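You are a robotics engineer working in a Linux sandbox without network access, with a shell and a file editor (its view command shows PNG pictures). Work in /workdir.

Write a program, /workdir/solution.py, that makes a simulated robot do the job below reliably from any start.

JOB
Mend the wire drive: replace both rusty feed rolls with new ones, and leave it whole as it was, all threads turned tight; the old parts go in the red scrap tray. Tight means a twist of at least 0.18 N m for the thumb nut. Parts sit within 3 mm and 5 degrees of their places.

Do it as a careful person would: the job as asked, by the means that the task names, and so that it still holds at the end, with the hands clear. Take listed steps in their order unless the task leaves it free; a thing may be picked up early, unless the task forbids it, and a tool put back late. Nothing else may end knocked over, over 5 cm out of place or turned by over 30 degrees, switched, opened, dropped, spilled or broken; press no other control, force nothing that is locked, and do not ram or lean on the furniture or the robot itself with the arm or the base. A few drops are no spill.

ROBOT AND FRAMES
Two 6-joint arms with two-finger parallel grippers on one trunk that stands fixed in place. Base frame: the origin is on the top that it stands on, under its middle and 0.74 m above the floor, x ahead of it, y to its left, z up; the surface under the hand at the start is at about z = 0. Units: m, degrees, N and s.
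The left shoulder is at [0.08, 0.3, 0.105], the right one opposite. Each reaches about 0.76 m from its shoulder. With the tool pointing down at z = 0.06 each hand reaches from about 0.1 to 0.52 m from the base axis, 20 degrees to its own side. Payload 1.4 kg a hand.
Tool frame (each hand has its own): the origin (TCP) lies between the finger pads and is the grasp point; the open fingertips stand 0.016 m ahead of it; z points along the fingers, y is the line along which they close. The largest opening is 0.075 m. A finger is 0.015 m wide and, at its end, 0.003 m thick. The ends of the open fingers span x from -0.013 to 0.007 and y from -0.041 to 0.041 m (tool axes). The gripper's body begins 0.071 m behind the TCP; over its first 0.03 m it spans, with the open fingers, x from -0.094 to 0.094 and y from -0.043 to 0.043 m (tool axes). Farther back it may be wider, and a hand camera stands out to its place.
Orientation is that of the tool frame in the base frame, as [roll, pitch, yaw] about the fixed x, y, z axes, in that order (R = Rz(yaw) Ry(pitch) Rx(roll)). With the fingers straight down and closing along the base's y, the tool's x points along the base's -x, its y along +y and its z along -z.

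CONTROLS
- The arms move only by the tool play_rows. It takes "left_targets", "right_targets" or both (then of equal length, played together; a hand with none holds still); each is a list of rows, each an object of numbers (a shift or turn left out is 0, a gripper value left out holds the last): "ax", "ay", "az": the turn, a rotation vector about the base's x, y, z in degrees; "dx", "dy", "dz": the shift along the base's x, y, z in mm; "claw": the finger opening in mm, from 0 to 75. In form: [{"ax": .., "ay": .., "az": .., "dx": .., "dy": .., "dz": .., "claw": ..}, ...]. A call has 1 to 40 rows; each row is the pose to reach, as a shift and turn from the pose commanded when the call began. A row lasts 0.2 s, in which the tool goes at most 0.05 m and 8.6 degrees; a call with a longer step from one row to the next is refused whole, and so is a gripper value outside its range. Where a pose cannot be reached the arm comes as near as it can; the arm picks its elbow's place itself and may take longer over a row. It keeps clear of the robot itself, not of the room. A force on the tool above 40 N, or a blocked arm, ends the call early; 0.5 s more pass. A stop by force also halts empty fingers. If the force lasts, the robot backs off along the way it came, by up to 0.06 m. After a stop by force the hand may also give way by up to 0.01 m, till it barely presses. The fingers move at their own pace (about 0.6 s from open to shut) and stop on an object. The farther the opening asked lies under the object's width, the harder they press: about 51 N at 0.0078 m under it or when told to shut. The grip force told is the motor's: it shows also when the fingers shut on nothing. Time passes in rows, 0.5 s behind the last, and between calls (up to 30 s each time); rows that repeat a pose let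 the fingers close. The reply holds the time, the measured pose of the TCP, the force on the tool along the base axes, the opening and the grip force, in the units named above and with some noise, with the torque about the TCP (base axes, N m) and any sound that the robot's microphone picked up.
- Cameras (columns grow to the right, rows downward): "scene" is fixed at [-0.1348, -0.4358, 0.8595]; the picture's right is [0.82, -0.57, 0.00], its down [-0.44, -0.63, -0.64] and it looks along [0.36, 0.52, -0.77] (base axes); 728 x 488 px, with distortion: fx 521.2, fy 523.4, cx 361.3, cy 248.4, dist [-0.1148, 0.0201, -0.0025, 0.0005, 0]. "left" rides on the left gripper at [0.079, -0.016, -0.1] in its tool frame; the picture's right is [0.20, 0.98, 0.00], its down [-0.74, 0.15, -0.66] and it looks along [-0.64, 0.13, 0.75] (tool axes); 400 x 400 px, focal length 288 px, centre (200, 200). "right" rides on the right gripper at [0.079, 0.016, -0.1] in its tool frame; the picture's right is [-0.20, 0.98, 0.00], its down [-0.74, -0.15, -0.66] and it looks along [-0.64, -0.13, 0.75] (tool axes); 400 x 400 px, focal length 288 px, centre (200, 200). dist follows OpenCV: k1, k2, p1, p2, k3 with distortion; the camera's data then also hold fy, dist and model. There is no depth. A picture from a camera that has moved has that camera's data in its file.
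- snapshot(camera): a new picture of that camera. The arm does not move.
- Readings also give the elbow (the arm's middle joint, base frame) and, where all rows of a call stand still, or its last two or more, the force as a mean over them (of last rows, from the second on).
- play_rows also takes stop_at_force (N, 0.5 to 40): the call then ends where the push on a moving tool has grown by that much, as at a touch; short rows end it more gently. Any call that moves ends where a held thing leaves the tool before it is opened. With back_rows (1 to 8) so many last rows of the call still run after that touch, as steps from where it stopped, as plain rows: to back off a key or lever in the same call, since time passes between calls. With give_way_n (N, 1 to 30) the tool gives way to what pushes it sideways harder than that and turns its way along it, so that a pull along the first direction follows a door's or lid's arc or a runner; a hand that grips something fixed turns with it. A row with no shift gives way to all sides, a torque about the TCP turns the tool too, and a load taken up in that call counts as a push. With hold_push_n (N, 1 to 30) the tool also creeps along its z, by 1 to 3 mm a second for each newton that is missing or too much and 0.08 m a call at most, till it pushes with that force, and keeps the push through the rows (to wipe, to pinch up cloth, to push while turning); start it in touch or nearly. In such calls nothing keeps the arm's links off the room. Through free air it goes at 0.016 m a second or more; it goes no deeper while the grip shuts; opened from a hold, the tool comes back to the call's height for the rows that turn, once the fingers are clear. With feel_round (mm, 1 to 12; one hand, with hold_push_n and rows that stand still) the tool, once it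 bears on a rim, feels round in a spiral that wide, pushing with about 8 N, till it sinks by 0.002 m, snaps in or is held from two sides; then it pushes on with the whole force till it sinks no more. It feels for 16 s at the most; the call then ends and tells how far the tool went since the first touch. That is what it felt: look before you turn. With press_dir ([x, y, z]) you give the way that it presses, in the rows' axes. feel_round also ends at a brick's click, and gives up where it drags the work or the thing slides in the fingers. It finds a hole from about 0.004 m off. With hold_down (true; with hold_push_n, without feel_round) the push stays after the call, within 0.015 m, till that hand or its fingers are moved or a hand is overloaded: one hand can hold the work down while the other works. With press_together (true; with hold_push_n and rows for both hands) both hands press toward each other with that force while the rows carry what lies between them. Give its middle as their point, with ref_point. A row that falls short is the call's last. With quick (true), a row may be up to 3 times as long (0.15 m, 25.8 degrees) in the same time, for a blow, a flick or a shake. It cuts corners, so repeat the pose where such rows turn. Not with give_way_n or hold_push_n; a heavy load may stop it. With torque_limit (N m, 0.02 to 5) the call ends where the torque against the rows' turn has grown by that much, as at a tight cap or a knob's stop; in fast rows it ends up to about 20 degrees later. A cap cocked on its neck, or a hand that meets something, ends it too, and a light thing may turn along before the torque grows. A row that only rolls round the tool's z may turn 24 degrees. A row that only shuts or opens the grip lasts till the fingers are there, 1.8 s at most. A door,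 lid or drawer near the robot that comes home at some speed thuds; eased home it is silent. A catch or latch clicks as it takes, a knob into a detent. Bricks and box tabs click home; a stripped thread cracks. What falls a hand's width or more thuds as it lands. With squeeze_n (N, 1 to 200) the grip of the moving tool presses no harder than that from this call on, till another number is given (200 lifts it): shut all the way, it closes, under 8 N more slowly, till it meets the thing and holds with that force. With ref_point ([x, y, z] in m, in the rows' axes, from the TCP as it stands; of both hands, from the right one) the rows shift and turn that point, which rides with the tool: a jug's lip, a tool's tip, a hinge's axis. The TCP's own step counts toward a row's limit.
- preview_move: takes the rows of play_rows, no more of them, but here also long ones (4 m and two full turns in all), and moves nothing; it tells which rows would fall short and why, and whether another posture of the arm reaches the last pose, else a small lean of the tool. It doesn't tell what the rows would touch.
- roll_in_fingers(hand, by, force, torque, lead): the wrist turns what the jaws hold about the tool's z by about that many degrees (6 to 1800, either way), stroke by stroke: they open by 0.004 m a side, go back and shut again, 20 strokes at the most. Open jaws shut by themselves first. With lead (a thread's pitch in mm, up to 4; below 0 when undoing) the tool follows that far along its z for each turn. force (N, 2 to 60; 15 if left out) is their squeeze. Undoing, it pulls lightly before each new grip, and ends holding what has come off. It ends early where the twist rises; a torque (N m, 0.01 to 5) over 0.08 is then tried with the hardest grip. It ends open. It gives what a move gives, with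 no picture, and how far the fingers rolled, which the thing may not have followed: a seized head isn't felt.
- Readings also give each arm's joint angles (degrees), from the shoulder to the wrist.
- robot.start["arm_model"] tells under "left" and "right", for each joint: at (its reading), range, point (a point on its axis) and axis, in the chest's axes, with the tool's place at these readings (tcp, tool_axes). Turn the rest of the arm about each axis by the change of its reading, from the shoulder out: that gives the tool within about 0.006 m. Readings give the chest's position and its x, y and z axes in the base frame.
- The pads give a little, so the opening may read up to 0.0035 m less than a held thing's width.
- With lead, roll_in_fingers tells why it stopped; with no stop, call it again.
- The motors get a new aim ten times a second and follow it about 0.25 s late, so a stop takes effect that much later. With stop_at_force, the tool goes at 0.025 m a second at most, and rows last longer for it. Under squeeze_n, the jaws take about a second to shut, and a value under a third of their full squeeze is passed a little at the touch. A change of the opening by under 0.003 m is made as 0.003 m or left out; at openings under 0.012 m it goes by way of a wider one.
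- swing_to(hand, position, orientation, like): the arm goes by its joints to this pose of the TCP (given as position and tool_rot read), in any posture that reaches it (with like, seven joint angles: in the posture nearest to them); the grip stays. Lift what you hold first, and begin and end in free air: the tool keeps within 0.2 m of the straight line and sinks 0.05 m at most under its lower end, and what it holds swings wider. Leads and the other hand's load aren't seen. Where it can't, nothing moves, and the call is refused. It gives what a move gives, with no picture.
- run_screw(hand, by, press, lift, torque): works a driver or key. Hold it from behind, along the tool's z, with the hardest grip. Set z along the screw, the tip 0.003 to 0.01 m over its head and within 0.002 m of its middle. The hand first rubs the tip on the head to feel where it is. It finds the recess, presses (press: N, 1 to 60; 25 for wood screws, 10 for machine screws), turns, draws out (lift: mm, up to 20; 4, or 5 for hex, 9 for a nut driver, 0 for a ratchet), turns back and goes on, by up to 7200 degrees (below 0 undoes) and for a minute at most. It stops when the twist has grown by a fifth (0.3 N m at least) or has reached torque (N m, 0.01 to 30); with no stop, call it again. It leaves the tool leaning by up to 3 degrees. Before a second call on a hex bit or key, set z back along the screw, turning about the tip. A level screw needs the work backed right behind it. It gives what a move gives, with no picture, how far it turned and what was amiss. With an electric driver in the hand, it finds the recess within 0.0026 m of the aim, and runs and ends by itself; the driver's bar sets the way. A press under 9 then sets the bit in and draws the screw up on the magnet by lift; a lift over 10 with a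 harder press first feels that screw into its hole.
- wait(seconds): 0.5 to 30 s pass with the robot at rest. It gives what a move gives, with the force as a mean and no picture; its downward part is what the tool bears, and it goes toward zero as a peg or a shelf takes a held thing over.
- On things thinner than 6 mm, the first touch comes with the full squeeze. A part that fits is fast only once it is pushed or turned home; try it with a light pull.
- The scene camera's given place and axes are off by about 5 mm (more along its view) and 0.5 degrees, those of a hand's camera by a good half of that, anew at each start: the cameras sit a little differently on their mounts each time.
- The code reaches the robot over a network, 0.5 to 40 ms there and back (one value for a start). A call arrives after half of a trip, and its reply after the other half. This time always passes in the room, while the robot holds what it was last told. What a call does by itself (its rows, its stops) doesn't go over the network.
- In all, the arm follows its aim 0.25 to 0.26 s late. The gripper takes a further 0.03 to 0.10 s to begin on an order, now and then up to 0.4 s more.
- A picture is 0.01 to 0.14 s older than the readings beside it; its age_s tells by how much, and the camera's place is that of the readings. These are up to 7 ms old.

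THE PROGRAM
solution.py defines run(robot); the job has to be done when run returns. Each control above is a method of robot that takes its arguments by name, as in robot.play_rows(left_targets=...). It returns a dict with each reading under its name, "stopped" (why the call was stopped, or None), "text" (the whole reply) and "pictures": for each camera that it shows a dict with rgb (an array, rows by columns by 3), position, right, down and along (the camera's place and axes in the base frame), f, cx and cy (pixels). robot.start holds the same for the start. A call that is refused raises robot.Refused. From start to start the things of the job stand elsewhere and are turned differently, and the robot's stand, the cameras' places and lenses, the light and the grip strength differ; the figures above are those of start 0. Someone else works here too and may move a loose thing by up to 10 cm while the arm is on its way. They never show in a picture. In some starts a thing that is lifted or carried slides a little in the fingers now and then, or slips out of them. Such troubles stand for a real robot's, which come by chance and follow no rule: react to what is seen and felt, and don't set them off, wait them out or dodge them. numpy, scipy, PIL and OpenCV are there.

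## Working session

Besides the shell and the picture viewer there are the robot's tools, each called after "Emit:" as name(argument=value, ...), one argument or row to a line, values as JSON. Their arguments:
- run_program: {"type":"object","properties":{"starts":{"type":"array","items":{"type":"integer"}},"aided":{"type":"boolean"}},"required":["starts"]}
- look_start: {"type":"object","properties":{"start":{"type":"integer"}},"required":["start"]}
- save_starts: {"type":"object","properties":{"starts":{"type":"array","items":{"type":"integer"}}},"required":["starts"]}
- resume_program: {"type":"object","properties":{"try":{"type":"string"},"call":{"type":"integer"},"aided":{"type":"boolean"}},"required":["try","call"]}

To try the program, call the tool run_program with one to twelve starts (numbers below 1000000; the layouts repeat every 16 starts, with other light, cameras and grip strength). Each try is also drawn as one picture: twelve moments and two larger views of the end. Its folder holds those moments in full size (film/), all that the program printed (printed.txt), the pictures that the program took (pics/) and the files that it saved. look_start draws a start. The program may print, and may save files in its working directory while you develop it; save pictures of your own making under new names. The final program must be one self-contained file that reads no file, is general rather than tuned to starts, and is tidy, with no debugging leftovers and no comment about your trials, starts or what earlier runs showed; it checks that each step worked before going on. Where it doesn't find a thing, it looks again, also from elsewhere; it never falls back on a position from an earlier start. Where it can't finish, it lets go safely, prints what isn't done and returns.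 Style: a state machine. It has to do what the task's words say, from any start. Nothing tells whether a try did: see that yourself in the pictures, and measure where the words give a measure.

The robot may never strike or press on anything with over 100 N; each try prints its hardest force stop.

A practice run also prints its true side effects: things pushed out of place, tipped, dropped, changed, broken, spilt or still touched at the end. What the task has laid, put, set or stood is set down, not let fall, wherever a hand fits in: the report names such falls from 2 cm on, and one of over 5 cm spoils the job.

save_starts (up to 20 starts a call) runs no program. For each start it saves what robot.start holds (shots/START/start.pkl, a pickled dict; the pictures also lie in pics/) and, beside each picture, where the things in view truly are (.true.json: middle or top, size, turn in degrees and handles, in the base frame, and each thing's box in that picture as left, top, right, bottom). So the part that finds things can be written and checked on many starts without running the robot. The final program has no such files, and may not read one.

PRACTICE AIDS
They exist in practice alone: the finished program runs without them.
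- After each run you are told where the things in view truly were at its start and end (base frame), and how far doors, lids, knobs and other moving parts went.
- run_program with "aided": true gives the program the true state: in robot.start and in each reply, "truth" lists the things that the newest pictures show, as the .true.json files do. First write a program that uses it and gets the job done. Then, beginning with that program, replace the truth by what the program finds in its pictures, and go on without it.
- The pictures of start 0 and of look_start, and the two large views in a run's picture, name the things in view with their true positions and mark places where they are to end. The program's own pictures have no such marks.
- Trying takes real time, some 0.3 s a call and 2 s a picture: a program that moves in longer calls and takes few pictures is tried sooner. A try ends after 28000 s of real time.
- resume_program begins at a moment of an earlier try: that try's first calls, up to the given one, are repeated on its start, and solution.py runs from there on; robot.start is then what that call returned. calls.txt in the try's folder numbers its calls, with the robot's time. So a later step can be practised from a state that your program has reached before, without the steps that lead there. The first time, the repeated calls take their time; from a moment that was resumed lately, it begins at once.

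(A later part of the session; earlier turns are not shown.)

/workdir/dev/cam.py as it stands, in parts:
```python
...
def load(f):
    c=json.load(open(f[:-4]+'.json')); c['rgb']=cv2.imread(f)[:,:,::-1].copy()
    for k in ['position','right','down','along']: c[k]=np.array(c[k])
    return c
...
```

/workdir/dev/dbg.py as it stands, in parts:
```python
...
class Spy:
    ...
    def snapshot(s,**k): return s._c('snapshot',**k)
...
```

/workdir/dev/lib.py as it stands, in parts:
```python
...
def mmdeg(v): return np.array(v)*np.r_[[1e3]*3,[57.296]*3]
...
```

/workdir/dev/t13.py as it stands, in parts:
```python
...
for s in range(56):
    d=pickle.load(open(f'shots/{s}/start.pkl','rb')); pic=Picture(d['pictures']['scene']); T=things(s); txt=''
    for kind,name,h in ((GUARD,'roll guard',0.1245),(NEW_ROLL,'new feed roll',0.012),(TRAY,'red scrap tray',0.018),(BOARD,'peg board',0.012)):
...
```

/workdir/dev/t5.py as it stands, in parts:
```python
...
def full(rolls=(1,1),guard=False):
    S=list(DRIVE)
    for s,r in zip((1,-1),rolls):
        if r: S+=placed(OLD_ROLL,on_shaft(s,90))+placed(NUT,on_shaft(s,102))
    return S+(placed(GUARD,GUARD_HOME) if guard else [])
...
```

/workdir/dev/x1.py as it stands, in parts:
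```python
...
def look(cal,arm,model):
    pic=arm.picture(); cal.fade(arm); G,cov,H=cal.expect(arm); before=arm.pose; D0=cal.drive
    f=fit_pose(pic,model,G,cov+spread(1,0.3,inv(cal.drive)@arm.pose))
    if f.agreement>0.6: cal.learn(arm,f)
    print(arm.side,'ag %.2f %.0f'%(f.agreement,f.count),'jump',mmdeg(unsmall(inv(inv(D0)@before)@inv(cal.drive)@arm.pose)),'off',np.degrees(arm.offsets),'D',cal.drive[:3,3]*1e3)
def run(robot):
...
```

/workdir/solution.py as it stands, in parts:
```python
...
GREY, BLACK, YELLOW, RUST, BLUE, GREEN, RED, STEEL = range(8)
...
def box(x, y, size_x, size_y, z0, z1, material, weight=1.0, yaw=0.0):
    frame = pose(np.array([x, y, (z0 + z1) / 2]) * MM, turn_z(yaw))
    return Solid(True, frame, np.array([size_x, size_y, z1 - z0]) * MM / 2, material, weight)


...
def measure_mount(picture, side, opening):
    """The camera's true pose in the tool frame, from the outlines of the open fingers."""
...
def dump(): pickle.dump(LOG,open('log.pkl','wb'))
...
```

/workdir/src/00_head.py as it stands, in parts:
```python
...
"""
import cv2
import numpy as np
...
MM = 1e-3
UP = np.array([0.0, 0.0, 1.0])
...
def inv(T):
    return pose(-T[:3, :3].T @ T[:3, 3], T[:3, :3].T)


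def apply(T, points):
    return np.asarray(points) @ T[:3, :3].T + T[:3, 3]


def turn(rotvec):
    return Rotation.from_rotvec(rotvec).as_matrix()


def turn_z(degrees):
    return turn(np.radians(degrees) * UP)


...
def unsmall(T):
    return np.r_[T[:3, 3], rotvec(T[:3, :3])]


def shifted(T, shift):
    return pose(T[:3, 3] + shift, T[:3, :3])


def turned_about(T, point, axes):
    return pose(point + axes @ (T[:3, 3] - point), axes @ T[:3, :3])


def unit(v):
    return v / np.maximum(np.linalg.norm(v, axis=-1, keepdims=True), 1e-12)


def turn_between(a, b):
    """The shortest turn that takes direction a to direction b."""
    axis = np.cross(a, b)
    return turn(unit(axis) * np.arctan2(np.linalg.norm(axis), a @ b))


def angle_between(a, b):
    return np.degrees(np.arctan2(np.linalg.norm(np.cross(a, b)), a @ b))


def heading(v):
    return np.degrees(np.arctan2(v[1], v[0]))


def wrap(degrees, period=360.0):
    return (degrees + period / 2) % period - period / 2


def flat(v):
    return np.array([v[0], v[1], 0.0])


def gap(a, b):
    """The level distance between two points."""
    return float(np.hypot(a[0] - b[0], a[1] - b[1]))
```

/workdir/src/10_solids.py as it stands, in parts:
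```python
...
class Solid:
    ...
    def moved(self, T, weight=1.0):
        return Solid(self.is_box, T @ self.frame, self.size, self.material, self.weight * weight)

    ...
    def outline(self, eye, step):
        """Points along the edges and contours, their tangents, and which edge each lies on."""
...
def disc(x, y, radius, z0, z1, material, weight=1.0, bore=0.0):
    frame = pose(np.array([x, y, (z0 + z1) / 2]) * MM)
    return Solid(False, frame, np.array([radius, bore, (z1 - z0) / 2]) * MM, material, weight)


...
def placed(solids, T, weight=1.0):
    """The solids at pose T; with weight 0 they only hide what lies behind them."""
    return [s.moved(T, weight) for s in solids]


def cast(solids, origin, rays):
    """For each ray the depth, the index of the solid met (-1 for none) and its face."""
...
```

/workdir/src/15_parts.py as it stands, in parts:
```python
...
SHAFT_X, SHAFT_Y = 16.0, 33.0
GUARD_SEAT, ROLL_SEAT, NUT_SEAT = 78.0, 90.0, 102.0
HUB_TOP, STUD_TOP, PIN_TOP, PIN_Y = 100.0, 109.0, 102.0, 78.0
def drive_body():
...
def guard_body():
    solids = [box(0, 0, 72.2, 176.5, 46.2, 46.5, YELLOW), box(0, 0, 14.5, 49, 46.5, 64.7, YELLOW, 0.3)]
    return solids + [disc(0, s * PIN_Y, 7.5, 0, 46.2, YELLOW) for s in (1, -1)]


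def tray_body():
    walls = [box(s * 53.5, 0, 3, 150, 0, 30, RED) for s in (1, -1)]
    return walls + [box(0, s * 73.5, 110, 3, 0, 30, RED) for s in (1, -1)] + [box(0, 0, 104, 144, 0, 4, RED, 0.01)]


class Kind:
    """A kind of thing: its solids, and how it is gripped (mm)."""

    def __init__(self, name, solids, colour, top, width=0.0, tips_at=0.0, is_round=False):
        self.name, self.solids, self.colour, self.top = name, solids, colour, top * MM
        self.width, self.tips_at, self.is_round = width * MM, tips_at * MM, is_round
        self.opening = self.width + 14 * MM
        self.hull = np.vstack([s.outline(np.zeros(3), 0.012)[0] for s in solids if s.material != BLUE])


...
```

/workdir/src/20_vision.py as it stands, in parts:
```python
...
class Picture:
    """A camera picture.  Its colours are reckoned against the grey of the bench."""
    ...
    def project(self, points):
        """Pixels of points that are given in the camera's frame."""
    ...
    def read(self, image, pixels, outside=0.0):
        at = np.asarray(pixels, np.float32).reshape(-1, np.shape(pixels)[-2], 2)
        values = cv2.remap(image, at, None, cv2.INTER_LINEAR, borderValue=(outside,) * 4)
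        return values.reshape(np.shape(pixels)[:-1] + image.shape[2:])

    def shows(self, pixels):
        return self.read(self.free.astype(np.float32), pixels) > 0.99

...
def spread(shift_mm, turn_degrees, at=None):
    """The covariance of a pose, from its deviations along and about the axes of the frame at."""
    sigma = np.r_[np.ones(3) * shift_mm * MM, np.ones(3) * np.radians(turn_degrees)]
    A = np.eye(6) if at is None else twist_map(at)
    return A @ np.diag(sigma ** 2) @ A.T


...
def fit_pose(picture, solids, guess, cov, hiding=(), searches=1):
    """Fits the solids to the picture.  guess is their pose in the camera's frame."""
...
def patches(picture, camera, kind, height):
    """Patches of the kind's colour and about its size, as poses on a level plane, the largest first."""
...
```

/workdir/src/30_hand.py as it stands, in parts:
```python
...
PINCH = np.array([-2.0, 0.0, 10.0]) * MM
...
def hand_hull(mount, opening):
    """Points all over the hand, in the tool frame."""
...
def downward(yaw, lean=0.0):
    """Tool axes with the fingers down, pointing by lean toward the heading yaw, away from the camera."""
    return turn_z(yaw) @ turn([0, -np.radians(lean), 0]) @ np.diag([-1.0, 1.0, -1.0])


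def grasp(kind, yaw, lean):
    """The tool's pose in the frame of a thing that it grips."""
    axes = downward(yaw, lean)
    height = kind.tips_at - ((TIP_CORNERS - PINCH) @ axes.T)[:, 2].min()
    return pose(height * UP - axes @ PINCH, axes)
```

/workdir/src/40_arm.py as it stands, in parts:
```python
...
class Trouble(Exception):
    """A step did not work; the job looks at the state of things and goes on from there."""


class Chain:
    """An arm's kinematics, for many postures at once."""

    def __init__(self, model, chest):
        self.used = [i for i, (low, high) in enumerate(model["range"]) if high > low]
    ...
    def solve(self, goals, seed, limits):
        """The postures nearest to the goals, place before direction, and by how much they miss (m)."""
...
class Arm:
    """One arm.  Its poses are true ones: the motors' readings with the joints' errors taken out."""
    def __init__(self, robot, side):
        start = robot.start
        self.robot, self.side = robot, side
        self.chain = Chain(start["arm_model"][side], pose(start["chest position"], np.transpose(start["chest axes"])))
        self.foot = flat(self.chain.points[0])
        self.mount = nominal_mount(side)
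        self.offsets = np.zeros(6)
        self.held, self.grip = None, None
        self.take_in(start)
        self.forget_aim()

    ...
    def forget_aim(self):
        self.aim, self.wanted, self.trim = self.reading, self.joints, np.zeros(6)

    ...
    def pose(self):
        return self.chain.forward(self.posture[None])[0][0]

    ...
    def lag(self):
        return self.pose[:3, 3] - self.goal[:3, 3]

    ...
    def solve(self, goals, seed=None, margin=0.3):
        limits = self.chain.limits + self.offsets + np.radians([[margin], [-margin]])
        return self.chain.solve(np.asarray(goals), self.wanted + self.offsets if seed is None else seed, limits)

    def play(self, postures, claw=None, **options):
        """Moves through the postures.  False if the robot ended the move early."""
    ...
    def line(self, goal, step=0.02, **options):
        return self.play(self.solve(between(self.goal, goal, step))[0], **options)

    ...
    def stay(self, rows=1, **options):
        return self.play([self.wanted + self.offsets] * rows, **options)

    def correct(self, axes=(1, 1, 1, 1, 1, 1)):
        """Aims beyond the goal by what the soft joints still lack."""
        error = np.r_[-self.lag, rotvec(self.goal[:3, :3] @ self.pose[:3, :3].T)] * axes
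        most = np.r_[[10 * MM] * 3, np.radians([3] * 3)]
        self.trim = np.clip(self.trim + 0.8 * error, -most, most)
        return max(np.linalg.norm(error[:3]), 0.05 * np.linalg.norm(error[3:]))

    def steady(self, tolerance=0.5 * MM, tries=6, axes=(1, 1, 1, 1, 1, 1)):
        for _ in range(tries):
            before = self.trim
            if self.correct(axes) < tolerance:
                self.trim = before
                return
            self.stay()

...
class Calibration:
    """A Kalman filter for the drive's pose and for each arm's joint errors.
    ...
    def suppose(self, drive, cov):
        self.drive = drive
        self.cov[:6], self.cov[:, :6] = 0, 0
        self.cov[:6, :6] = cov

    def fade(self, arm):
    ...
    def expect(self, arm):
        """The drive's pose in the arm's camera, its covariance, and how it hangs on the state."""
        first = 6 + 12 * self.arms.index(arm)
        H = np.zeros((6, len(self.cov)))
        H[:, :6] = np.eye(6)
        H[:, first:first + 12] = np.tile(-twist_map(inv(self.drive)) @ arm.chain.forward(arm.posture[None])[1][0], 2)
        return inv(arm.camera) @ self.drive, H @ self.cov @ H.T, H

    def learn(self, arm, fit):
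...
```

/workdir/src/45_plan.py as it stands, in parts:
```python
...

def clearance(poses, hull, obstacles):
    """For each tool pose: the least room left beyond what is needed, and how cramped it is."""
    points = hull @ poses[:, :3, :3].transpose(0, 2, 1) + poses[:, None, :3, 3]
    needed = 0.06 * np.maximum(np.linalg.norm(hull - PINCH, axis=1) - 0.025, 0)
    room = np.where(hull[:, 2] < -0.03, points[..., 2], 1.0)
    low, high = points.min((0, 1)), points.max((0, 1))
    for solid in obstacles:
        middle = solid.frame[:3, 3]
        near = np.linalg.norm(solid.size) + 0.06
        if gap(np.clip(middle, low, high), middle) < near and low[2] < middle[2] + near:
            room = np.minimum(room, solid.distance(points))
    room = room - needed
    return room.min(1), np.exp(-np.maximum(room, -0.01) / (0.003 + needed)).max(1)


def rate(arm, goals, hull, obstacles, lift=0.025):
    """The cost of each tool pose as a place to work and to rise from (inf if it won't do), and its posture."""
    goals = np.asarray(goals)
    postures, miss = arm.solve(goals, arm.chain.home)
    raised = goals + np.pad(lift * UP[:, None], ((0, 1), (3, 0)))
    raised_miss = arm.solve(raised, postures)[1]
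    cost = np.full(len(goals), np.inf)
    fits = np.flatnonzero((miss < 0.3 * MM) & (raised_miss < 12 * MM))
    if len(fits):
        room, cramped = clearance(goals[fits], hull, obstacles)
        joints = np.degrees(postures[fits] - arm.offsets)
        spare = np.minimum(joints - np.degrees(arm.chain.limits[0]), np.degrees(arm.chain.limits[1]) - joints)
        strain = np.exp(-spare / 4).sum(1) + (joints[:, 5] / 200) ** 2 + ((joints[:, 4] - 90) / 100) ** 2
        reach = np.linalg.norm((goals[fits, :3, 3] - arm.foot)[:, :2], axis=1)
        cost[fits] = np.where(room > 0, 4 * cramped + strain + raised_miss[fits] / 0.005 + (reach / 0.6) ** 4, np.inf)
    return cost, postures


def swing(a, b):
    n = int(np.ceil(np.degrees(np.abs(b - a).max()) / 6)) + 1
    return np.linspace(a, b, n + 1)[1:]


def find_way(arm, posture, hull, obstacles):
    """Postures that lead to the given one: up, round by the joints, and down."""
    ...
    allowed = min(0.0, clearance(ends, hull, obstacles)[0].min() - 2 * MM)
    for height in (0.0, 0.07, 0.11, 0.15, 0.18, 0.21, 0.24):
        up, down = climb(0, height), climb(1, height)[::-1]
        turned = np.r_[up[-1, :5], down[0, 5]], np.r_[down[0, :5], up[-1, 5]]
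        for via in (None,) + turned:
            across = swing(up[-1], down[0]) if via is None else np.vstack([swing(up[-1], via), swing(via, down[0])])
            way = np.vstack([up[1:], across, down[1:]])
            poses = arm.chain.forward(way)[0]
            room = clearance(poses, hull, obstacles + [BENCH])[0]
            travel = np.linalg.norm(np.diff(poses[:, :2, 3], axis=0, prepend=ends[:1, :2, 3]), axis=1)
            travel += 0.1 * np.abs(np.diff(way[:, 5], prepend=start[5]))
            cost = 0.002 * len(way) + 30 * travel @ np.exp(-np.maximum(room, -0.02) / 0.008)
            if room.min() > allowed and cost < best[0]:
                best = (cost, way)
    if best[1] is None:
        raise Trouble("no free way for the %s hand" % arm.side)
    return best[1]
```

```bash
cd /workdir && python3 - <<'EOF'
import re
p='src/15_parts.py'; s=open(p).read()
a=s.index('class Kind:')
s=s[:a]+'''def on_shafts(height):
    return [pose(np.array([SHAFT_X, s * SHAFT_Y, height]) * MM) for s in (1, -1)]


class Kind:
    """A kind of thing: its solids, its seats on the drive, and how it is gripped.

    top is the height of its coloured face, entry the height over its seat at
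    which it meets its pin, tips_at that of the fingertips over its underside.
    """

    def __init__(self, name, solids, colour, top, seats=(), entry=0.0, width=0.0, tips_at=0.0,
                 yaws=range(0, 360, 10), leans=(-25, -15, 0, 10, 20, 30, 40)):
        self.name, self.solids, self.colour, self.seats = name, solids, colour, seats
        self.top, self.entry, self.width, self.tips_at = top * MM, entry * MM, width * MM, tips_at * MM
        self.yaws, self.leans = yaws, leans
        self.opening = self.width + 14 * MM
        self.hull = np.vstack([s.outline(np.zeros(3), 0.012)[0] for s in solids if s.material != BLUE])
        self.radius = np.linalg.norm(self.hull[:, :2], axis=1).max()


DRIVE = drive_body()
GUARD = Kind("guard", guard_body(), YELLOW, 46.5, [pose(GUARD_SEAT * MM * UP)], PIN_TOP - GUARD_SEAT,
             width=50, tips_at=50, yaws=(0, 180), leans=(10, 20, 30))
OLD_ROLL = Kind("rusty roll", [disc(0, 0, 20, 0, 12, RUST, bore=11.2)], RUST, 12,
                on_shafts(ROLL_SEAT), HUB_TOP - ROLL_SEAT, width=40, tips_at=2.5)
NEW_ROLL = Kind("new roll", [disc(0, 0, 20, 0, 12, STEEL, 0.5, bore=11.2), disc(0, 0, 18, 11.9, 12.05, BLUE, bore=13)],
                BLUE, 12, on_shafts(ROLL_SEAT), HUB_TOP - ROLL_SEAT, width=40, tips_at=2.5)
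NUT = Kind("thumb nut", [disc(0, 0, 14.4, 0, 14.4, BLACK)], BLACK, 14.4,
           on_shafts(NUT_SEAT), STUD_TOP - NUT_SEAT, width=29, tips_at=3.5)
TRAY = Kind("scrap tray", tray_body(), RED, 18)
BOARD = Kind("peg board", [box(0, 0, 70, 150, 0, 12, WOOD)] + [disc(0, s * 37, 8, 12, 20, WOOD, 0.01) for s in (1, -1)],
             WOOD, 12)
MAST = [disc(0, 0, 48, 0, 100, BLACK), box(-90, 0, 200, 60, 0, 600, BLACK)]
BENCH = box(300, 0, 2000, 2000, -200, 0, GREY)


def on_bench(point):
    """Whether a point lies on the part of the bench where the hands can work."""
    return -0.02 < point[0] < 0.58 and abs(point[1]) < 0.65
'''+'\n'
open(p,'w').write(s+'\n')
p='src/45_plan.py'; s=open(p).read()
a=s.index('def clearance'); b=s.index('def swing')
s=s[:a]+'''def clearance(poses, hull, obstacles):
    """For each tool pose: the least room left beyond what is needed, and how cramped it is."""
    points = hull @ poses[:, :3, :3].transpose(0, 2, 1) + poses[:, None, :3, 3]
    needed = 0.06 * np.maximum(np.linalg.norm(hull - PINCH, axis=1) - 0.025, 0)
    least, cramped = np.ones(len(poses)), np.zeros(len(poses))
    low, high = points.min((0, 1)), points.max((0, 1))
    for solid in obstacles:
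        middle = solid.frame[:3, 3]
        near = np.linalg.norm(solid.size) + 0.06
        if gap(np.clip(middle, low, high), middle) < near and low[2] < middle[2] + near:
            room = solid.distance(points) - needed
            least = np.minimum(least, room.min(1))
            cramped += np.exp(-np.maximum(room, -0.01) / (0.003 + needed)).max(1) ** 2
    return least, np.sqrt(cramped)


def rate(arm, goals, hull, obstacles, margin=0.0):
    """The cost of each tool pose as a place to work and to rise from (inf if it won't do)."""
    goals = np.asarray(goals)
    postures, miss = arm.solve(goals, arm.chain.home)
    cost = np.full(len(goals), np.inf)
    fits = np.flatnonzero(miss < 0.3 * MM)
    if len(fits):
        goals, postures = goals[fits], postures[fits]
        raised_miss = arm.solve(goals + np.pad(0.025 * UP[:, None], ((0, 1), (3, 0))), postures)[1]
        room, cramped = clearance(goals, hull, obstacles)
        joints = np.degrees(postures - arm.offsets)
        spare = np.minimum(joints - np.degrees(arm.chain.limits[0]), np.degrees(arm.chain.limits[1]) - joints)
        strain = np.exp(-spare / 4).sum(1) + (joints[:, 5] / 200) ** 2 + ((joints[:, 4] - 90) / 100) ** 2
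        reach = np.linalg.norm((goals[:, :3, 3] - arm.foot)[:, :2], axis=1)
        total = 4 * cramped + strain + raised_miss / 0.005 + (reach / 0.6) ** 4
        cost[fits] = np.where((room > margin) & (raised_miss < 12 * MM), total, np.inf)
    return cost


'''+s[b:]
s=s.replace("clearance(poses, hull, obstacles + [BENCH])","clearance(poses, hull, obstacles)")
open(p,'w').write(s)
EOF
cat > src/50_world.py <<'EOF'
# ---------------------------------------------------------------------------
# What is known of the workplace
# ---------------------------------------------------------------------------

class Thing:
    """A thing sits on one of its seats, lies loose (at T), is held by an arm, or is missing."""

    def __init__(self, kind, seat=None):
        self.kind, self.seat, self.T = kind, seat, None
        self.last_seen = None
        self.in_view = False
        self.fast = seat is not None


class Cell:
    """The arms and the things, kept up to date by every picture of a hand camera."""

    def __init__(self, robot):
        self.robot = robot
        self.arms = [Arm(robot, side) for side in ("left", "right")]
        self.calibration = Calibration(self.arms)
        self.things = [Thing(kind, seat) for kind in (GUARD, NUT, OLD_ROLL) for seat in range(len(kind.seats))]
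        self.things += [Thing(kind) for kind in (NEW_ROLL, NEW_ROLL, TRAY, BOARD)]
        self.furniture = MAST + [disc(*arm.foot[:2] / MM, 60, 0, 350, BLACK) for arm in self.arms]
        self.glimpses = []

    @property
    def drive(self):
        return self.calibration.drive

    def all(self, *kinds):
        return [thing for thing in self.things if thing.kind in kinds]

    def pose_of(self, thing):
        for arm in self.arms:
            if arm.held is thing:
                return arm.pose @ inv(arm.grip)
        if thing.seat is not None and self.drive is not None:
            return self.drive @ thing.kind.seats[thing.seat]
        return thing.T

    def missing(self, *kinds):
        return [thing for thing in self.all(*kinds) if self.pose_of(thing) is None]

    def solids(self, but=(), drive=True):
        solids = placed(DRIVE, self.drive) if drive and self.drive is not None else []
        for thing in self.things:
            if thing not in but and self.pose_of(thing) is not None:
                solids += placed(thing.kind.solids, self.pose_of(thing))
        return solids

    def obstacles(self, but=()):
        """Till the drive is found, the whole bench is taken to be as high as the drive."""
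        bench = BENCH if self.drive is not None else BENCH.moved(pose(0.155 * UP))
        return self.solids([*but] + [arm.held for arm in self.arms]) + self.furniture + [bench]

    def rate(self, arm, goals, opening, but=(), margin=0.0):
        """The cost of tool poses.  The room behind the drive, which is not surveyed, is shunned."""
        goals, hull = np.asarray(goals), hand_hull(arm.mount, opening)
        points = hull @ goals[:, :3, :3].transpose(0, 2, 1) + goals[:, None, :3, 3]
        limit = 0.35 if self.drive is None else self.drive[0, 3] + 0.16
        beyond = np.maximum((points[..., 0] - 0.4 * points[..., 2]).max(1) - limit, 0)
        return rate(arm, goals, hull, self.obstacles(but), margin) + beyond / 0.02

    # Pictures

    def visible(self, arm, picture, points, but=()):
        """Which of the points the picture shows, unhidden and from near enough."""
        camera = arm.camera
        seen = apply(inv(camera), points)
        depth = cast(self.solids(but), camera[:3, 3], points - camera[:3, 3])[0]
        near = (seen[:, 2] > 0.03) & (np.linalg.norm(seen, axis=1) < 0.45)
        return picture.shows(picture.project(seen)) & near & (depth > 0.98)

    def fit(self, arm, picture, solids, T, cov, others, searches=1):
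        """Fits solids that are thought to lie at T; the others may hide them."""
        to_camera = inv(arm.camera)
        hiding = [s for s in placed(others, to_camera, 0.0)
                  if np.linalg.norm(s.frame[:2, 3]) - s.frame[2, 3] < 1.5 * np.linalg.norm(s.size)]
        return fit_pose(picture, solids, to_camera @ T, cov, hiding, searches)

    def look(self, arm):
        """Takes a picture and brings everything in it up to date."""
        picture = arm.picture()
        self.calibration.fade(arm)
        if self.drive is None:
            self.notice_drive(arm, picture)
        if self.drive is not None:
            if arm.held:
                self.measure_grip(arm, picture)
            self.measure_drive(arm, picture)
            for thing in self.things:
                if thing.T is not None:
                    self.follow(arm, picture, thing)
            for kind in (GUARD, TRAY, BOARD, NEW_ROLL, OLD_ROLL, NUT):
                if self.missing(kind):
                    self.notice(arm, picture, kind)
        return picture

    def assembly(self):
        seated = [thing for thing in self.things if thing.seat is not None]
        return seated, DRIVE + [s for t in seated for s in placed(t.kind.solids, t.kind.seats[t.seat])]

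    def notice_drive(self, arm, picture):
        solids = self.assembly()[1]
        top = pose((GUARD_SEAT * MM + GUARD.top) * UP)
        for T in patches(picture, arm.camera, GUARD, top[2, 3])[:2]:
            guesses = [pose(flat(T[:3, 3]), T[:3, :3] @ turn_z(flip)) for flip in (0, 180)]
            fit = max((self.fit(arm, picture, solids, guess, spread(12, 5, top), [], 3) for guess in guesses),
                      key=lambda f: f.count)
            note("notice drive", T[:3, 3] / MM, "%.2f %.0f" % (fit.agreement, fit.count))  # DBG
            if fit.agreement > 0.68 and fit.count > 150:
                seen = arm.camera @ fit.T
                self.calibration.suppose(pose(flat(seen[:3, 3]), turn_z(heading(seen[:3, 0]))),
                                         spread(np.array([100, 100, 1.5]), np.array([0.1, 0.1, 20])))
                self.calibration.learn(arm, fit)
                return
            self.glimpses.append((GUARD, apply(T, GUARD.top * UP)))

    def measure_drive(self, arm, picture):
        seated, solids = self.assembly()
        arm.sees_drive = False
        marks = np.array([s.frame[:3, 3] for s in placed(solids, self.drive)])
        if self.visible(arm, picture, marks + 0.03 * UP, self.things).sum() < 4:
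            return
        cov = self.calibration.expect(arm)[1] + spread(1, 0.3, inv(self.drive) @ arm.pose)
        fit = self.fit(arm, picture, solids, self.drive, cov, self.solids(seated, drive=False),
                       3 if np.trace(cov[3:, 3:]) > np.radians(2) ** 2 else 1)
        before = inv(self.drive) @ arm.pose  # DBG
        if fit.agreement > 0.6 and fit.count > 40:
            self.calibration.learn(arm, fit)
            arm.sees_drive = True
        note("drive %.2f %.0f" % (fit.agreement, fit.count), "jump", mmdeg(unsmall(inv(before) @ inv(self.drive) @ arm.pose)))  # DBG
        keep(arm, picture, "drive", solids, fit)  # DBG

    def measure_grip(self, arm, picture):
        thing = arm.held
        cov = spread(np.array([3, 0.7, 3]), np.array([1.5, 6, 2]), arm.grip @ pose(PINCH))
        fit = self.fit(arm, picture, thing.kind.solids, self.pose_of(thing), cov, self.solids([thing]))
        thing.in_view = fit.agreement > 0.55
        note("grip %.2f %.0f" % (fit.agreement, fit.count), mmdeg(unsmall(inv(arm.grip @ pose(PINCH)) @ arm.grip @ arm.mount @ fit.T @ arm.grip @ pose(PINCH))))  # DBG
        keep(arm, picture, "grip", thing.kind.solids, fit)  # DBG
        if thing.in_view:
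            arm.grip = inv(arm.mount @ fit.T)

    def locate(self, arm, picture, thing, T, doubt):
        """The thing's pose near T, or None.  It lies level unless the picture clearly says otherwise."""
        kind, others = thing.kind, self.solids([thing])
        level = pose(T[:3, 3], turn_z(heading(T[:3, 0])))
        middle = pose(kind.top / 2 * UP)
        shift = np.array([doubt, doubt, 6])
        best = self.fit(arm, picture, kind.solids, level, spread(shift, np.array([1, 1, 5]), middle), others, 2)
        if kind.radius < 0.03:
            for guess in (T, arm.camera @ best.T):
                fit = self.fit(arm, picture, kind.solids, guess, spread(shift, np.array([15, 15, 1]), middle), others)
                if fit.agreement > best.agreement + 0.05 and angle_between((arm.camera @ fit.T)[:3, 2], UP) > 7:
                    best = fit
        note("locate", kind.name, "%.2f %.0f" % (best.agreement, best.count), against_truth(self, kind, arm.camera @ best.T))  # DBG
        keep(arm, picture, kind.name, kind.solids, best)  # DBG
        return arm.camera @ best.T if best.agreement > 0.6 and best.count > 10 else None

    def follow(self, arm, picture, thing):
        shown = self.visible(arm, picture, apply(thing.T, thing.kind.hull) + 2 * MM * UP, [thing]).mean()
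        T = self.locate(arm, picture, thing, thing.T, 8) if shown > 0.4 else None
        thing.in_view = T is not None
        if thing.in_view:
            thing.T = T
        elif shown > 0.8 and np.linalg.norm(thing.T[:3, 3] - arm.camera[:3, 3]) < 0.3:
            thing.last_seen, thing.T = thing.T[:3, 3], None

    def is_new(self, kind, point):
        """Whether a thing seen there is neither a known one nor a part of the robot."""
        known = [self.pose_of(thing) for thing in self.all(kind)]
        return (all(T is None or gap(T[:3, 3], point) > 1.5 * kind.radius for T in known)
                and all(s.distance(point + 0.01 * UP) > 0 for s in self.furniture))

    def notice(self, arm, picture, kind):
        for T in patches(picture, arm.camera, kind, kind.top)[:4]:
            missing, top = self.missing(kind), apply(T, kind.top * UP)
            if missing and self.is_new(kind, T[:3, 3]) and self.visible(arm, picture, top[None], self.all(TRAY, BOARD))[0]:
                T = self.locate(arm, picture, missing[0], T, 10)
                if T is None:
                    self.glimpses.append((kind, top))
                elif self.is_new(kind, T[:3, 3]):
                    missing[0].T, missing[0].in_view = T, True

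    def overview(self, kind, height):
        """Where the scene camera shows something of the kind's colour and size."""
        picture = Picture(self.robot.snapshot(camera="scene")["pictures"]["scene"])
        return [apply(T, kind.top * UP) for T in patches(picture, picture.given, kind, height)[:4]]


EOF
cat > src/55_hands.py <<'EOF'
# ---------------------------------------------------------------------------
# Moving about, searching, taking and setting down
# ---------------------------------------------------------------------------

GRID = np.array([(x, y, 0.0) for x in np.arange(0.06, 0.53, 0.04) for y in np.arange(-0.6, 0.61, 0.04)])
OPEN = 0.075
SQUEEZE = 50


class Hands:
    """Works with one arm at a time; the other rests aside."""

    def __init__(self, cell):
        self.cell = cell
        self.working = None

    def rest_pose(self, arm):
        yaw = 45 * np.sign(arm.foot[1])
        return pose(arm.foot + turn_z(yaw) @ [0.28, 0, 0.22], downward(yaw, 20))

    def rest(self):
        if self.working:
            self.travel(self.working, self.rest_pose(self.working))
        self.working = None

    def travel(self, arm, goal, opening=None):
        if self.working is not arm:
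            self.rest()
        self.working = arm
        arm.forget_aim()
        hull = hand_hull(arm.mount, max(arm.width, opening or 0))
        if arm.held:
            hull = np.vstack([hull, apply(inv(arm.grip), arm.held.kind.hull)])
        way = find_way(arm, arm.solve([goal], arm.chain.home)[0][0], hull, self.cell.obstacles())
        arm.play(way, claw=opening)

    # Searching

    def view(self, point, arms=None, but=(), side=None):
        """Looks at a point, toward the heading side if one is given.  Gives the arm and its picture."""
        best = (np.inf, None, None)
        for arm in arms or self.cell.arms:
            goals, costs = [], []
            for yaw, lean, distance in itertools.product(range(0, 360, 20), (-15, 0, 15, 30), (0.2, 0.25, 0.32)):
                axes = downward(yaw, lean)
                ray = axes @ arm.mount[:3, :3] @ unit(np.array([0, -0.3, 1]))
                goals.append(pose(point - distance * ray - axes @ arm.mount[:3, 3], axes))
                costs.append(8 * distance + lean / 40 + (0 if side is None else abs(wrap(yaw - side)) / 20))
            goals = np.array(goals)
            eyes = (goals @ arm.mount)[:, :3, 3]
            hidden = cast(self.cell.solids(but), point + 0.01 * UP, eyes - point)[0] < 1
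            costs = np.array(costs) + 5 * hidden + 0.5 * (arm is not self.working)
            costs += self.cell.rate(arm, goals, OPEN, margin=0.02) + np.where(goals[:, 2, 3] < 0.075, np.inf, 0)
            if costs.min() < best[0]:
                best = (costs.min(), arm, goals[costs.argmin()])
        if best[1] is None:
            return None, None
        self.travel(best[1], best[2], None if best[1].held else OPEN)
        return best[1], self.cell.look(best[1])

    def search(self, kind, height, near, is_found):
        """Looks wherever the kind's colour has shown, then all over the bench from the point near outward."""
        cell = self.cell
        self.rest()
        hints, tried = cell.overview(kind, height), []
        unseen = np.array(sorted(GRID + height * UP, key=lambda point: gap(point, near)))
        unseen = unseen[np.all([s.distance(unseen) > 0 for s in cell.obstacles()[:-1]], axis=0)]
        cell.glimpses = []
        while len(unseen):
            hints = [point for seen, point in cell.glimpses if seen is kind] + hints
            hints = [p for p in hints if cell.is_new(kind, p) and all(gap(p, q) > 0.02 for q in tried)]
            cell.glimpses = []
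            point, unseen = (hints[0], unseen) if hints else (unseen[0], unseen[1:])
            tried.append(point)
            note("search", kind.name, point / MM, len(hints), len(unseen))  # DBG
            arm, picture = self.view(point)
            if is_found():
                return
            if arm and len(unseen):
                around = [[dx, dy, 0] for dx in (-0.02, 0.02) for dy in (-0.02, 0.02)]
                unseen = unseen[~np.all([cell.visible(arm, picture, unseen + d) for d in around], axis=0)]
        raise Trouble("the %s is nowhere to be seen" % kind.name)

    # Taking

    def choose_grip(self, thing, use):
        """The best arm and grip for a thing; use(arm, lean) is the cost of what it is taken for."""
        kind, T = thing.kind, self.cell.pose_of(thing)
        best = (np.inf, None, None)
        for arm, lean in itertools.product(self.cell.arms, kind.leans):
            later = use(arm, lean)
            if later < best[0]:
                grips = np.array([grasp(kind, yaw, lean) for yaw in kind.yaws])
                costs = later + abs(lean - 10) / 50 + self.cell.rate(arm, T @ grips, kind.opening, [thing])
                if costs.min() < best[0]:
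                    best = (costs.min(), arm, grips[costs.argmin()])
                    chosen = (arm.side, lean, kind.yaws[costs.argmin()])  # DBG
        note("grip for", kind.name, best[0], best[1] and chosen)  # DBG
        return best[1:]

    def hover(self, arm, where, height, tolerance):
        """Brings the tool to that height over where(), looking and correcting till it is there."""
        for _ in range(5):
            arm.line(shifted(where(), height * UP))
            arm.steady(tolerance / 2)
            self.cell.look(arm)
            error = where()[:3, 3] + height * UP - arm.pose[:3, 3]
            note("hover error", error / MM, angle_between(where()[:3, 2], arm.pose[:3, 2]))  # DBG
            if np.linalg.norm(error * [1, 1, 0.5]) < tolerance:
                break

    def reach_for(self, thing, arm, grip):
        """Brings the open fingers round a thing."""
        cell, kind = self.cell, thing.kind
        first = cell.pose_of(thing)

        def where():
            T = cell.pose_of(thing)
            if T is None or gap(T[:3, 3], first[:3, 3]) > 0.015:
                raise Moved("the %s is not where it was" % kind.name)
            if not (thing.in_view if thing.seat is None else arm.sees_drive):
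                raise Trouble("the %s can't be made out" % kind.name)
            if kind is not GUARD:
                T = pose(T[:3, 3], turn_between(first[:3, 2], T[:3, 2]) @ first[:3, :3])
            return T @ grip

        clear = kind.hull[:, 2].max() - kind.tips_at + 6 * MM
        self.travel(arm, shifted(first @ grip, (clear + 0.025) * UP), OPEN)
        cell.look(arm)
        where()
        arm.stay(claw=kind.opening)
        self.hover(arm, where, clear, 1.5 * MM)
        arm.line(where(), 0.008)
        note("down lag", arm.lag / MM)  # DBG
        if arm.lag[2] > 4 * MM:
            arm.shift((clear + 0.01) * UP)
            raise Trouble("the fingers met something beside the %s" % kind.name)
        arm.steady(1 * MM, 2)

    def close_on(self, arm, thing):
        kind = thing.kind
        arm.stay(claw=0, squeeze_n=SQUEEZE)
        arm.stay(2)
        if not kind.width - 5 * MM < arm.width < kind.width + 3 * MM:
            note("width", arm.width)  # DBG
            arm.stay(claw=kind.opening)
            arm.shift(0.03 * UP)
            raise Trouble("the fingers did not get the %s" % kind.name)

    def lift(self, arm, thing, height):
        """Lifts the gripped thing straight up and checks that it has come along."""
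        grip = inv(self.cell.pose_of(thing)) @ arm.pose
        arm.held, arm.grip = thing, grip
        thing.seat, thing.T, thing.fast = None, None, False
        arm.shift(height * UP, 0.004)
        note("lifted lag", arm.lag / MM, arm.width)  # DBG
        self.cell.look(arm)

    def take(self, thing, use):
        """Takes a thing with a grip that suits its use.  If none does, it is laid where one will."""
        arm, grip = self.choose_grip(thing, use)
        direct = arm is not None
        if not direct:
            arm, grip = self.choose_grip(thing, lambda arm, lean: 0.0)
        if arm is None:
            raise Trouble("no hand can get at the %s" % thing.kind.name)
        self.reach_for(thing, arm, grip)
        self.close_on(arm, thing)
        self.lift(arm, thing, thing.kind.entry + 0.025 if thing.seat is not None else 0.03)
        if not direct:
            self.park(arm, use)
            raise Moved("the %s was laid aside for another grip" % thing.kind.name)
        return arm

    # Setting down

    def placing(self, arm, kind, grip, T, but=(), yaws=None):
        """The cost of the best turn in which a thing can be brought to T, and that turn."""
        turns = [pose(axes=turn_z(yaw)) for yaw in yaws or kind.yaws]
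        costs = self.cell.rate(arm, [T @ Z @ grip for Z in turns], kind.opening, but)
        return costs.min(), turns[costs.argmin()]

    def lower(self, arm, depth, press=3 * MM, step=3 * MM):
        """Goes down till the tool trails its aim by press.  False if it met nothing within the depth."""
        floor = arm.pose[2, 3] - depth
        while arm.lag[2] < press:
            if arm.pose[2, 3] < floor:
                return False
            if arm.lag[2] < 1 * MM:
                arm.correct((1, 1, 0, 1, 1, 1))
            arm.shift(-step * UP)
            note("lower z %.1f" % (arm.pose[2, 3] / MM), "lag", arm.lag / MM, "F", arm.reply[arm.side + "_contact_force"])  # DBG
        return True

    def let_go(self, arm, seat=None):
        """Takes the pressure off, opens the fingers and draws them up."""
        thing, T = arm.held, self.cell.pose_of(arm.held)
        arm.shift(arm.lag - 1 * MM * UP)
        thing.seat, thing.T = seat, T if seat is None else None
        arm.held = None
        arm.stay(claw=thing.kind.opening)
        arm.shift((thing.kind.hull[:, 2].max() - thing.kind.tips_at + 0.015) * UP)

    def set_down(self, arm, where):
        """Sets the held thing down at the pose where()."""
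        self.travel(arm, shifted(where() @ arm.grip, 0.04 * UP))
        self.cell.look(arm)
        arm.line(shifted(where() @ arm.grip, 0.01 * UP))
        arm.steady(1.5 * MM, 2)
        if not self.lower(arm, 0.025):
            arm.shift(0.04 * UP)
            raise Trouble("there is nothing to set the %s on" % arm.held.kind.name)
        note("set down at", self.cell.pose_of(arm.held)[:3, 3] / MM)  # DBG
        self.let_go(arm)
        self.cell.look(arm)

    def park(self, arm, use):
        """Sets the held thing down on a free spot from where it can be taken for its use."""
        cell, kind = self.cell, arm.held.kind
        room = np.min([s.distance(GRID) for s in cell.obstacles()[:-1]], axis=0) - kind.radius
        spots = np.flatnonzero((room > 0.02) & (GRID[:, 0] > 0.1 + kind.radius / 2)
                               & (np.abs(GRID[:, 1]) < 0.6 - kind.radius) & (GRID[:, 0] < cell.drive[0, 3] + 0.15 - kind.radius))
        costs = np.array([3 * np.exp(-room[i] / 0.04) + 2 * gap(GRID[i], cell.drive[:3, 3]) for i in spots])
        facing = heading(arm.grip[:3, 1]) - 90

        def outward(hand, point, off=0):
            return pose(point, turn_z(heading(point - hand.foot) + off))

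        places = np.array([[outward(arm, GRID[i], off - facing) for off in (-45, 0, 45)] for i in spots])
        setting = cell.rate(arm, places.reshape(-1, 4, 4) @ arm.grip, kind.opening, margin=-3 * MM).reshape(-1, 3)
        fetching = np.full(len(spots), np.inf)
        for hand, lean in itertools.product(cell.arms, kind.leans):
            later = use(hand, lean)
            if later < np.inf:
                goals = [outward(hand, GRID[i]) @ grasp(kind, 0, lean) for i in spots]
                fetching = np.minimum(fetching, later + cell.rate(hand, goals, kind.opening))
        costs += setting.min(1) + fetching
        if not len(spots) or costs.min() == np.inf:
            raise Trouble("there is no free spot for the %s" % kind.name)
        place = places[costs.argmin(), setting[costs.argmin()].argmin()]
        note("park", kind.name, place[:3, 3] / MM, costs.min())  # DBG
        self.set_down(arm, lambda: place)


EOF
```

```text
(no output)
```

```bash
cd /workdir && sed -i 's/^import cv2$/import enum\nimport itertools\n\nimport cv2/' src/00_head.py && python3 - <<'EOF'
p='src/40_arm.py'; s=open(p).read()
s=s.replace('''goes on from there."""

''','''goes on from there."""


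class Moved(Trouble):
    """A thing lies elsewhere now, so the step has to be planned anew."""

''',1)
s=s.replace("self.held, self.grip = None, None\n","self.held, self.grip = None, None\n        self.sees_drive = False\n")
open(p,'w').write(s)
EOF
cat > src/58_fit.py <<'EOF'
# ---------------------------------------------------------------------------
# Work on the drive
# ---------------------------------------------------------------------------

PITCH = 1.25 * MM
STROKE = 190.0


class Fitter(Hands):
    """Puts parts on their seats and turns the nuts."""

    def seating(self, kind, seat):
        """The cost of each way to grip a part that is to go on that seat."""
        T = self.cell.drive @ kind.seats[seat]
        but = [thing for thing in self.cell.all(kind) if thing.seat == seat]

        def use(arm, lean):
            return np.inf if kind is NUT and lean else self.placing(arm, kind, grasp(kind, 0, lean), T, but)[0]
        return use

    def line_up(self, arm, seat, yaws=None):
        """Brings the held part just over its pin.  Gives where(), the tool's pose with the part seated."""
        cell, kind = self.cell, arm.held.kind
        Z = self.placing(arm, kind, arm.grip, cell.drive @ kind.seats[seat], yaws=yaws)[1]

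        def where():
            return cell.drive @ kind.seats[seat] @ Z @ arm.grip

        self.travel(arm, shifted(where(), (kind.entry + 0.025) * UP))
        cell.look(arm)
        self.hover(arm, where, kind.entry + 4 * MM, 0.8 * MM)
        return where

    def twist(self, arm, degrees, rise=0.0, **options):
        """Turns the tool about the upright through the fingers; positive undoes a nut."""
        start = arm.goal
        axis = apply(start, PINCH * UP)
        n = int(np.ceil(abs(degrees) / 8))
        goals = [shifted(turned_about(start, axis, turn_z(degrees * k / n)), rise * k / n * UP) for k in range(1, n + 1)]
        postures = arm.wanted + arm.offsets + np.outer(np.arange(1, n + 1) / n, np.radians([0, 0, 0, 0, 0, degrees]))
        return arm.play(arm.solve(goals, postures)[0], **options)

    def nut_grip(self, nut, roll):
        """The arm for a seated nut, and its grip with the wrist at that roll."""
        cell = self.cell
        T = cell.pose_of(nut)
        arm = min(cell.arms, key=lambda arm: gap(arm.foot, T[:3, 3]))
        return arm, grasp(NUT, heading(T[:3, 3] - arm.foot) - heading(T[:3, 0]) + roll, 0)

    def unscrew(self, nut):
        """Undoes the nut stroke by stroke, till it follows a light pull.  It ends in the hand."""
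        arm, grip = self.nut_grip(nut, -STROKE / 2)
        self.reach_for(nut, arm, grip)
        for stroke in range(20):
            self.close_on(arm, nut)
            self.twist(arm, STROKE, PITCH * STROKE / 360)
            level = arm.pose[2, 3]
            arm.shift(8 * MM * UP)
            note("stroke", stroke, "z %.1f" % (level / MM), "rose %.1f" % ((arm.pose[2, 3] - level) / MM), "lag", arm.lag / MM, arm.width, arm.reply[arm.side + "_torque"])  # DBG
            if arm.pose[2, 3] - level > 6 * MM:
                arm.held, arm.grip = nut, grip
                nut.seat, nut.fast = None, False
                arm.shift(0.02 * UP)
                self.cell.look(arm)
                return arm
            arm.shift(-8 * MM * UP)
            arm.stay(claw=NUT.opening)
            self.twist(arm, -STROKE)
            arm.steady(1 * MM, 2)
        raise Trouble("a thumb nut does not come off")


EOF
cat > src/60_job.py <<'EOF'
# ---------------------------------------------------------------------------
# The job
# ---------------------------------------------------------------------------

class State(enum.Enum):
    PREPARE = enum.auto()
    FIND_PARTS = enum.auto()
    GUARD_OFF = enum.auto()
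    NUT_OFF = enum.auto()
    SCRAP_ROLL = enum.auto()
    ROLL_ON = enum.auto()
    NUT_ON = enum.auto()
    GUARD_ON = enum.auto()
    DONE = enum.auto()


class Job:
    def __init__(self, robot):
        self.cell = Cell(robot)
        self.hands = Fitter(self.cell)
        self.guard, self.tray = self.cell.all(GUARD, TRAY)
        self.state = State.PREPARE

    def run(self):
        while self.state is not State.DONE:
            checkpoint(self)  # DBG
            try:
                self.state = getattr(self, self.state.name.lower())()
            except Moved as trouble:
                print(trouble)
                self.state = self.next_step()

    def seated(self, kind):
        return {thing.seat: thing for thing in self.cell.all(kind) if thing.seat is not None}

    def loose(self, kind):
        return [thing for thing in self.cell.all(kind) if thing.seat is None]

    def is_scrapped(self, roll):
        if roll.T is None:
            return False
        return (np.abs(apply(inv(self.tray.T), roll.T[:3, 3])) < [0.045, 0.065, 0.03]).all()

    def next_step(self):
        if self.cell.missing(GUARD, NUT, OLD_ROLL, NEW_ROLL, TRAY):
            return State.FIND_PARTS
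        if not all(self.is_scrapped(roll) for roll in self.cell.all(OLD_ROLL)):
            if self.seated(OLD_ROLL) and self.seated(GUARD):
                return State.GUARD_OFF
            return State.NUT_OFF if set(self.seated(NUT)) & set(self.seated(OLD_ROLL)) else State.SCRAP_ROLL
        if self.loose(NEW_ROLL):
            return State.ROLL_ON
        if self.loose(NUT):
            return State.NUT_ON
        return State.GUARD_ON if self.loose(GUARD) else State.DONE

    def prepare(self):
        cell, hands = self.cell, self.hands
        for arm in cell.arms:
            mount, agreement = measure_mount(Picture(cell.robot.start["pictures"][arm.side]), arm.side, arm.width)
            if agreement > 0.5:
                arm.mount = mount
            hands.travel(arm, hands.rest_pose(arm))
        hands.search(GUARD, GUARD_SEAT * MM + GUARD.top, [0.25, 0], lambda: cell.drive is not None)
        for arm in sorted(cell.arms, key=lambda arm: arm is not hands.working):
            middle = apply(cell.drive, [0.02, 0, 0.1])
            for off in (0, 50, -50):
                hands.view(middle, [arm], [self.guard], heading(middle - arm.foot) + off)
        return State.FIND_PARTS

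    def find_parts(self):
        cell = self.cell
        for thing in cell.missing(TRAY, NEW_ROLL, GUARD, NUT, OLD_ROLL):
            if thing.T is None:
                near = cell.drive[:3, 3] if thing.last_seen is None else thing.last_seen
                self.hands.search(thing.kind, thing.kind.top, near, lambda: thing.T is not None)
        return self.next_step()

    def guard_off(self):
        use = self.hands.seating(GUARD, 0)
        self.hands.park(self.hands.take(self.guard, use), use)
        return self.next_step()

    def nut_off(self):
        seat = min(set(self.seated(NUT)) & set(self.seated(OLD_ROLL)))
        arm = self.hands.unscrew(self.seated(NUT)[seat])
        self.hands.park(arm, self.hands.seating(NUT, seat))
        return self.next_step()

    def scrap_roll(self):
        cell, hands = self.cell, self.hands
        roll = next(roll for roll in cell.all(OLD_ROLL) if not self.is_scrapped(roll))
        others = [other.T[:3, 3] for other in cell.all(OLD_ROLL) if self.is_scrapped(other)]
        spot = max((pose([0, y, 0.004]) for y in (-0.03, 0.03)),
                   key=lambda T: sum(gap((self.tray.T @ T)[:3, 3], other) for other in others))
        arm = hands.take(roll, lambda arm, lean: hands.placing(arm, OLD_ROLL, grasp(OLD_ROLL, 0, lean), self.tray.T @ spot)[0])
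        Z = hands.placing(arm, OLD_ROLL, arm.grip, self.tray.T @ spot)[1]
        hands.set_down(arm, lambda: self.tray.T @ spot @ Z)
        return self.next_step()

    def roll_on(self):
        cell, hands = self.cell, self.hands
        seat = min({0, 1} - set(self.seated(NEW_ROLL)))
        arm = hands.take(self.loose(NEW_ROLL)[0], hands.seating(NEW_ROLL, seat))
        where = hands.line_up(arm, seat)
        hands.lower(arm, 0.02, 5 * MM, 2 * MM)
        note("left", (arm.pose[:3, 3] - where()[:3, 3]) / MM)  # DBG
        cell.look(arm)
        if arm.pose[2, 3] - where()[2, 3] > 2 * MM:
            raise Trouble("the roll does not go on")
        hands.let_go(arm, seat)
        cell.look(arm)
        return self.next_step()

    def nut_on(self):
        raise Trouble("todo")


def run(robot):
    Job(robot).run()
EOF
cat > dev/dbg.py <<'EOF'
import pickle, os, time, glob, traceback
np.set_printoptions(precision=1,suppress=True,linewidth=200)
NOTES=[]; KEPT=[]; SPY=[None]
def mmdeg(v): return np.array(v)*np.r_[[1e3]*3,[57.296]*3]
def note(*a):
    s='#%d '%SPY[0].n+' '.join(str(x) for x in a)
    with open('notes.txt','a') as f: f.write(s+'\n')
def keep(arm,picture,tag,solids,fit):
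    KEPT.append(dict(n=SPY[0].n,side=arm.side,tag=tag,T=fit.T,ag=fit.agreement,count=fit.count,camera=arm.camera,mount=arm.mount,width=arm.width,held=arm.held and arm.held.kind.name))
NAMES={'guard':'roll guard','rusty roll':'rusty feed roll','new roll':'new feed roll','thumb nut':'thumb nut','scrap tray':'red scrap tray','peg board':'peg board'}
def against_truth(cell,kind,T):
    c=apply(T,[0,0,kind.hull[:,2].max()/2]); s='at %s tilt %.0f'%(c*1e3,angle_between(T[:3,2],UP))
    ts=[t for t in SPY[0].truth if t['name']==NAMES[kind.name] and 'centre' in t]
    if ts:
        t=min(ts,key=lambda t:gap(t['centre'],c)); s+=' err %s t%d'%((c-t['centre'])*1e3,t['tilt'])
    return s
class Spy:
    def __init__(s,robot):
        s.r=robot; s.start=robot.start; s.Refused=robot.Refused; s.last=robot.start; s.n=0; s.truth=robot.start.get('truth',[]); SPY[0]=s
    def __getstate__(s): return {'n':s.n}
    def _c(s,name,**k):
        r=getattr(s.r,name)(**k); s.n+=1
        if name!='snapshot':
            s.last=r
            ex=[l for l in r['text'].split('\n') if l and not l.startswith(('left_','right_','chest','t:','truth')) and 'joints allow' not in l]
            if ex or r['stopped']: note('TXT',[e[:260] for e in ex],'STOP',r['stopped'])
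        if 'truth' in r: s.truth=r['truth']
        return r
    def play_rows(s,**k): return s._c('play_rows',**k)
    def snapshot(s,**k): return s._c('snapshot',**k)
    def wait(s,**k): return s._c('wait',**k)
KINDS={k.name:k for k in (GUARD,OLD_ROLL,NEW_ROLL,NUT,TRAY,BOARD)}
class Pk(pickle.Pickler):
    def persistent_id(s,o):
        if isinstance(o,Kind): return ('kind',o.name)
        if isinstance(o,Spy): return ('spy',)
        if isinstance(o,State): return ('state',o.name)
        if isinstance(o,type) and globals().get(o.__name__) is o: return ('class',o.__name__)
class Upk(pickle.Unpickler):
    def persistent_load(s,p): return {'kind':lambda:KINDS[p[1]],'spy':lambda:SPY[0],'state':lambda:State[p[1]],'class':lambda:globals()[p[1]]}[p[0]]()
def checkpoint(job):
    note('STATE',job.state.name,'t=%.0f'%SPY[0].last['t'],'cpu=%.0f'%time.process_time())
    for a in job.cell.arms: a.reply={k:v for k,v in a.reply.items() if k!='pictures'}
    with open('ck_%d.pkl'%SPY[0].n,'wb') as f: Pk(f).dump((SPY[0].last['t'],SPY[0].n,job))
def restore(robot):
    best=None
    for f in glob.glob('/workdir/runs/*/ck_*.pkl'):
        try: t,n,job=Upk(open(f,'rb')).load()
        except Exception as e: continue
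        a=job.hands.working or job.cell.arms[0]
        d=np.abs(np.array(a.reply[a.side+'_position'])-robot.start[a.side+'_position']).max()+abs(t-robot.start['t'])*1e-4
        if best is None or d<best[0]: best=(d,f,n,job)
    print('restored',best[:3]); robot.n=best[2]
    return best[3]
def run(robot):
    robot=Spy(robot)
    try:
        job=restore(robot) if robot.start['t']>0.5 else Job(robot)
        (globals().get('experiment') or Job.run)(job)
    except Exception: print(traceback.format_exc()[-1500:])
    finally: pickle.dump(KEPT,open('kept.pkl','wb'))
EOF
cat > dev/mk.sh <<'EOF'
#!/bin/bash
cd /workdir; cat src/[0-9]*.py dev/dbg.py ${1:+dev/$1.py} > solution.py; python3 -c "import ast;ast.parse(open('/workdir/solution.py').read())"
EOF
dev/mk.sh; python3 -m pyflakes solution.py 2>&1 | head
```

```text
python3.13: No module named pyflakes
```

Emit:
run_program(
  starts=[0],
  aided=true,
)

```text
start 0: the program ran to its end; ended at 84 s after 33 calls; force stops 0; side effects: none; picture: runs/013_start0/film.png
truly, at the start (base frame, m): new feed roll middle [0.147, -0.223, 0.006], turned -41.0 degrees; new feed roll middle [0.163, -0.049, 0.006], turned 6.0 degrees; roll guard middle [0.238, 0.0, 0.111], turned -90.0 degrees; scrap top [0.32, 0.3, 0.004], turned -90.0 degrees; red scrap tray middle [0.32, 0.3, 0.015], turned -90.0 degrees; peg board middle [0.25, -0.27, 0.01], turned -90.0 degrees; leaflet middle [0.625, 0.11, 0.133], turned -100.0 degrees
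truly, at the end (base frame, m): new feed roll middle [0.163, -0.049, 0.006], turned 6.0 degrees; roll guard middle [0.238, 0.0, 0.111], turned -90.0 degrees; scrap top [0.32, 0.3, 0.004], turned -90.0 degrees; red scrap tray middle [0.32, 0.3, 0.015], turned -90.0 degrees; peg board middle [0.25, -0.27, 0.01], turned -90.0 degrees; leaflet middle [0.625, 0.11, 0.133], turned -100.0 degrees
Traceback (most recent call last):
  File "solution.py", line 1685, in run
    (globals().get('experiment') or Job.run)(job)
    ~~~~~~~~~~~~~~~~~~~~~~~~~~~~~~~~~~~~~~~~^^^^^
  File "solution.py", line 1534, in run
    self.state = getattr(self, self.state.name.lower())()
                 ~~~~~~~~~~~~~~~~~~~~~~~~~~~~~~~~~~~~~~^^
  File "solution.py", line 1587, in guard_off
    self.hands.park(self.hands.take(self.guard, use), use)
                    ~~~~~~~~~~~~~~~^^^^^^^^^^^^^^^^^
  File "solution.py", line 1357, in take
    self.reach_for(thing, arm, grip)
    ~~~~~~~~~~~~~~^^^^^^^^^^^^^^^^^^
  File "solution.py", line 1327, in reach_for
    raise Trouble("the fingers met something beside the %s" % kind.name)
<run_path>.Trouble: the fingers met something beside the guard
```

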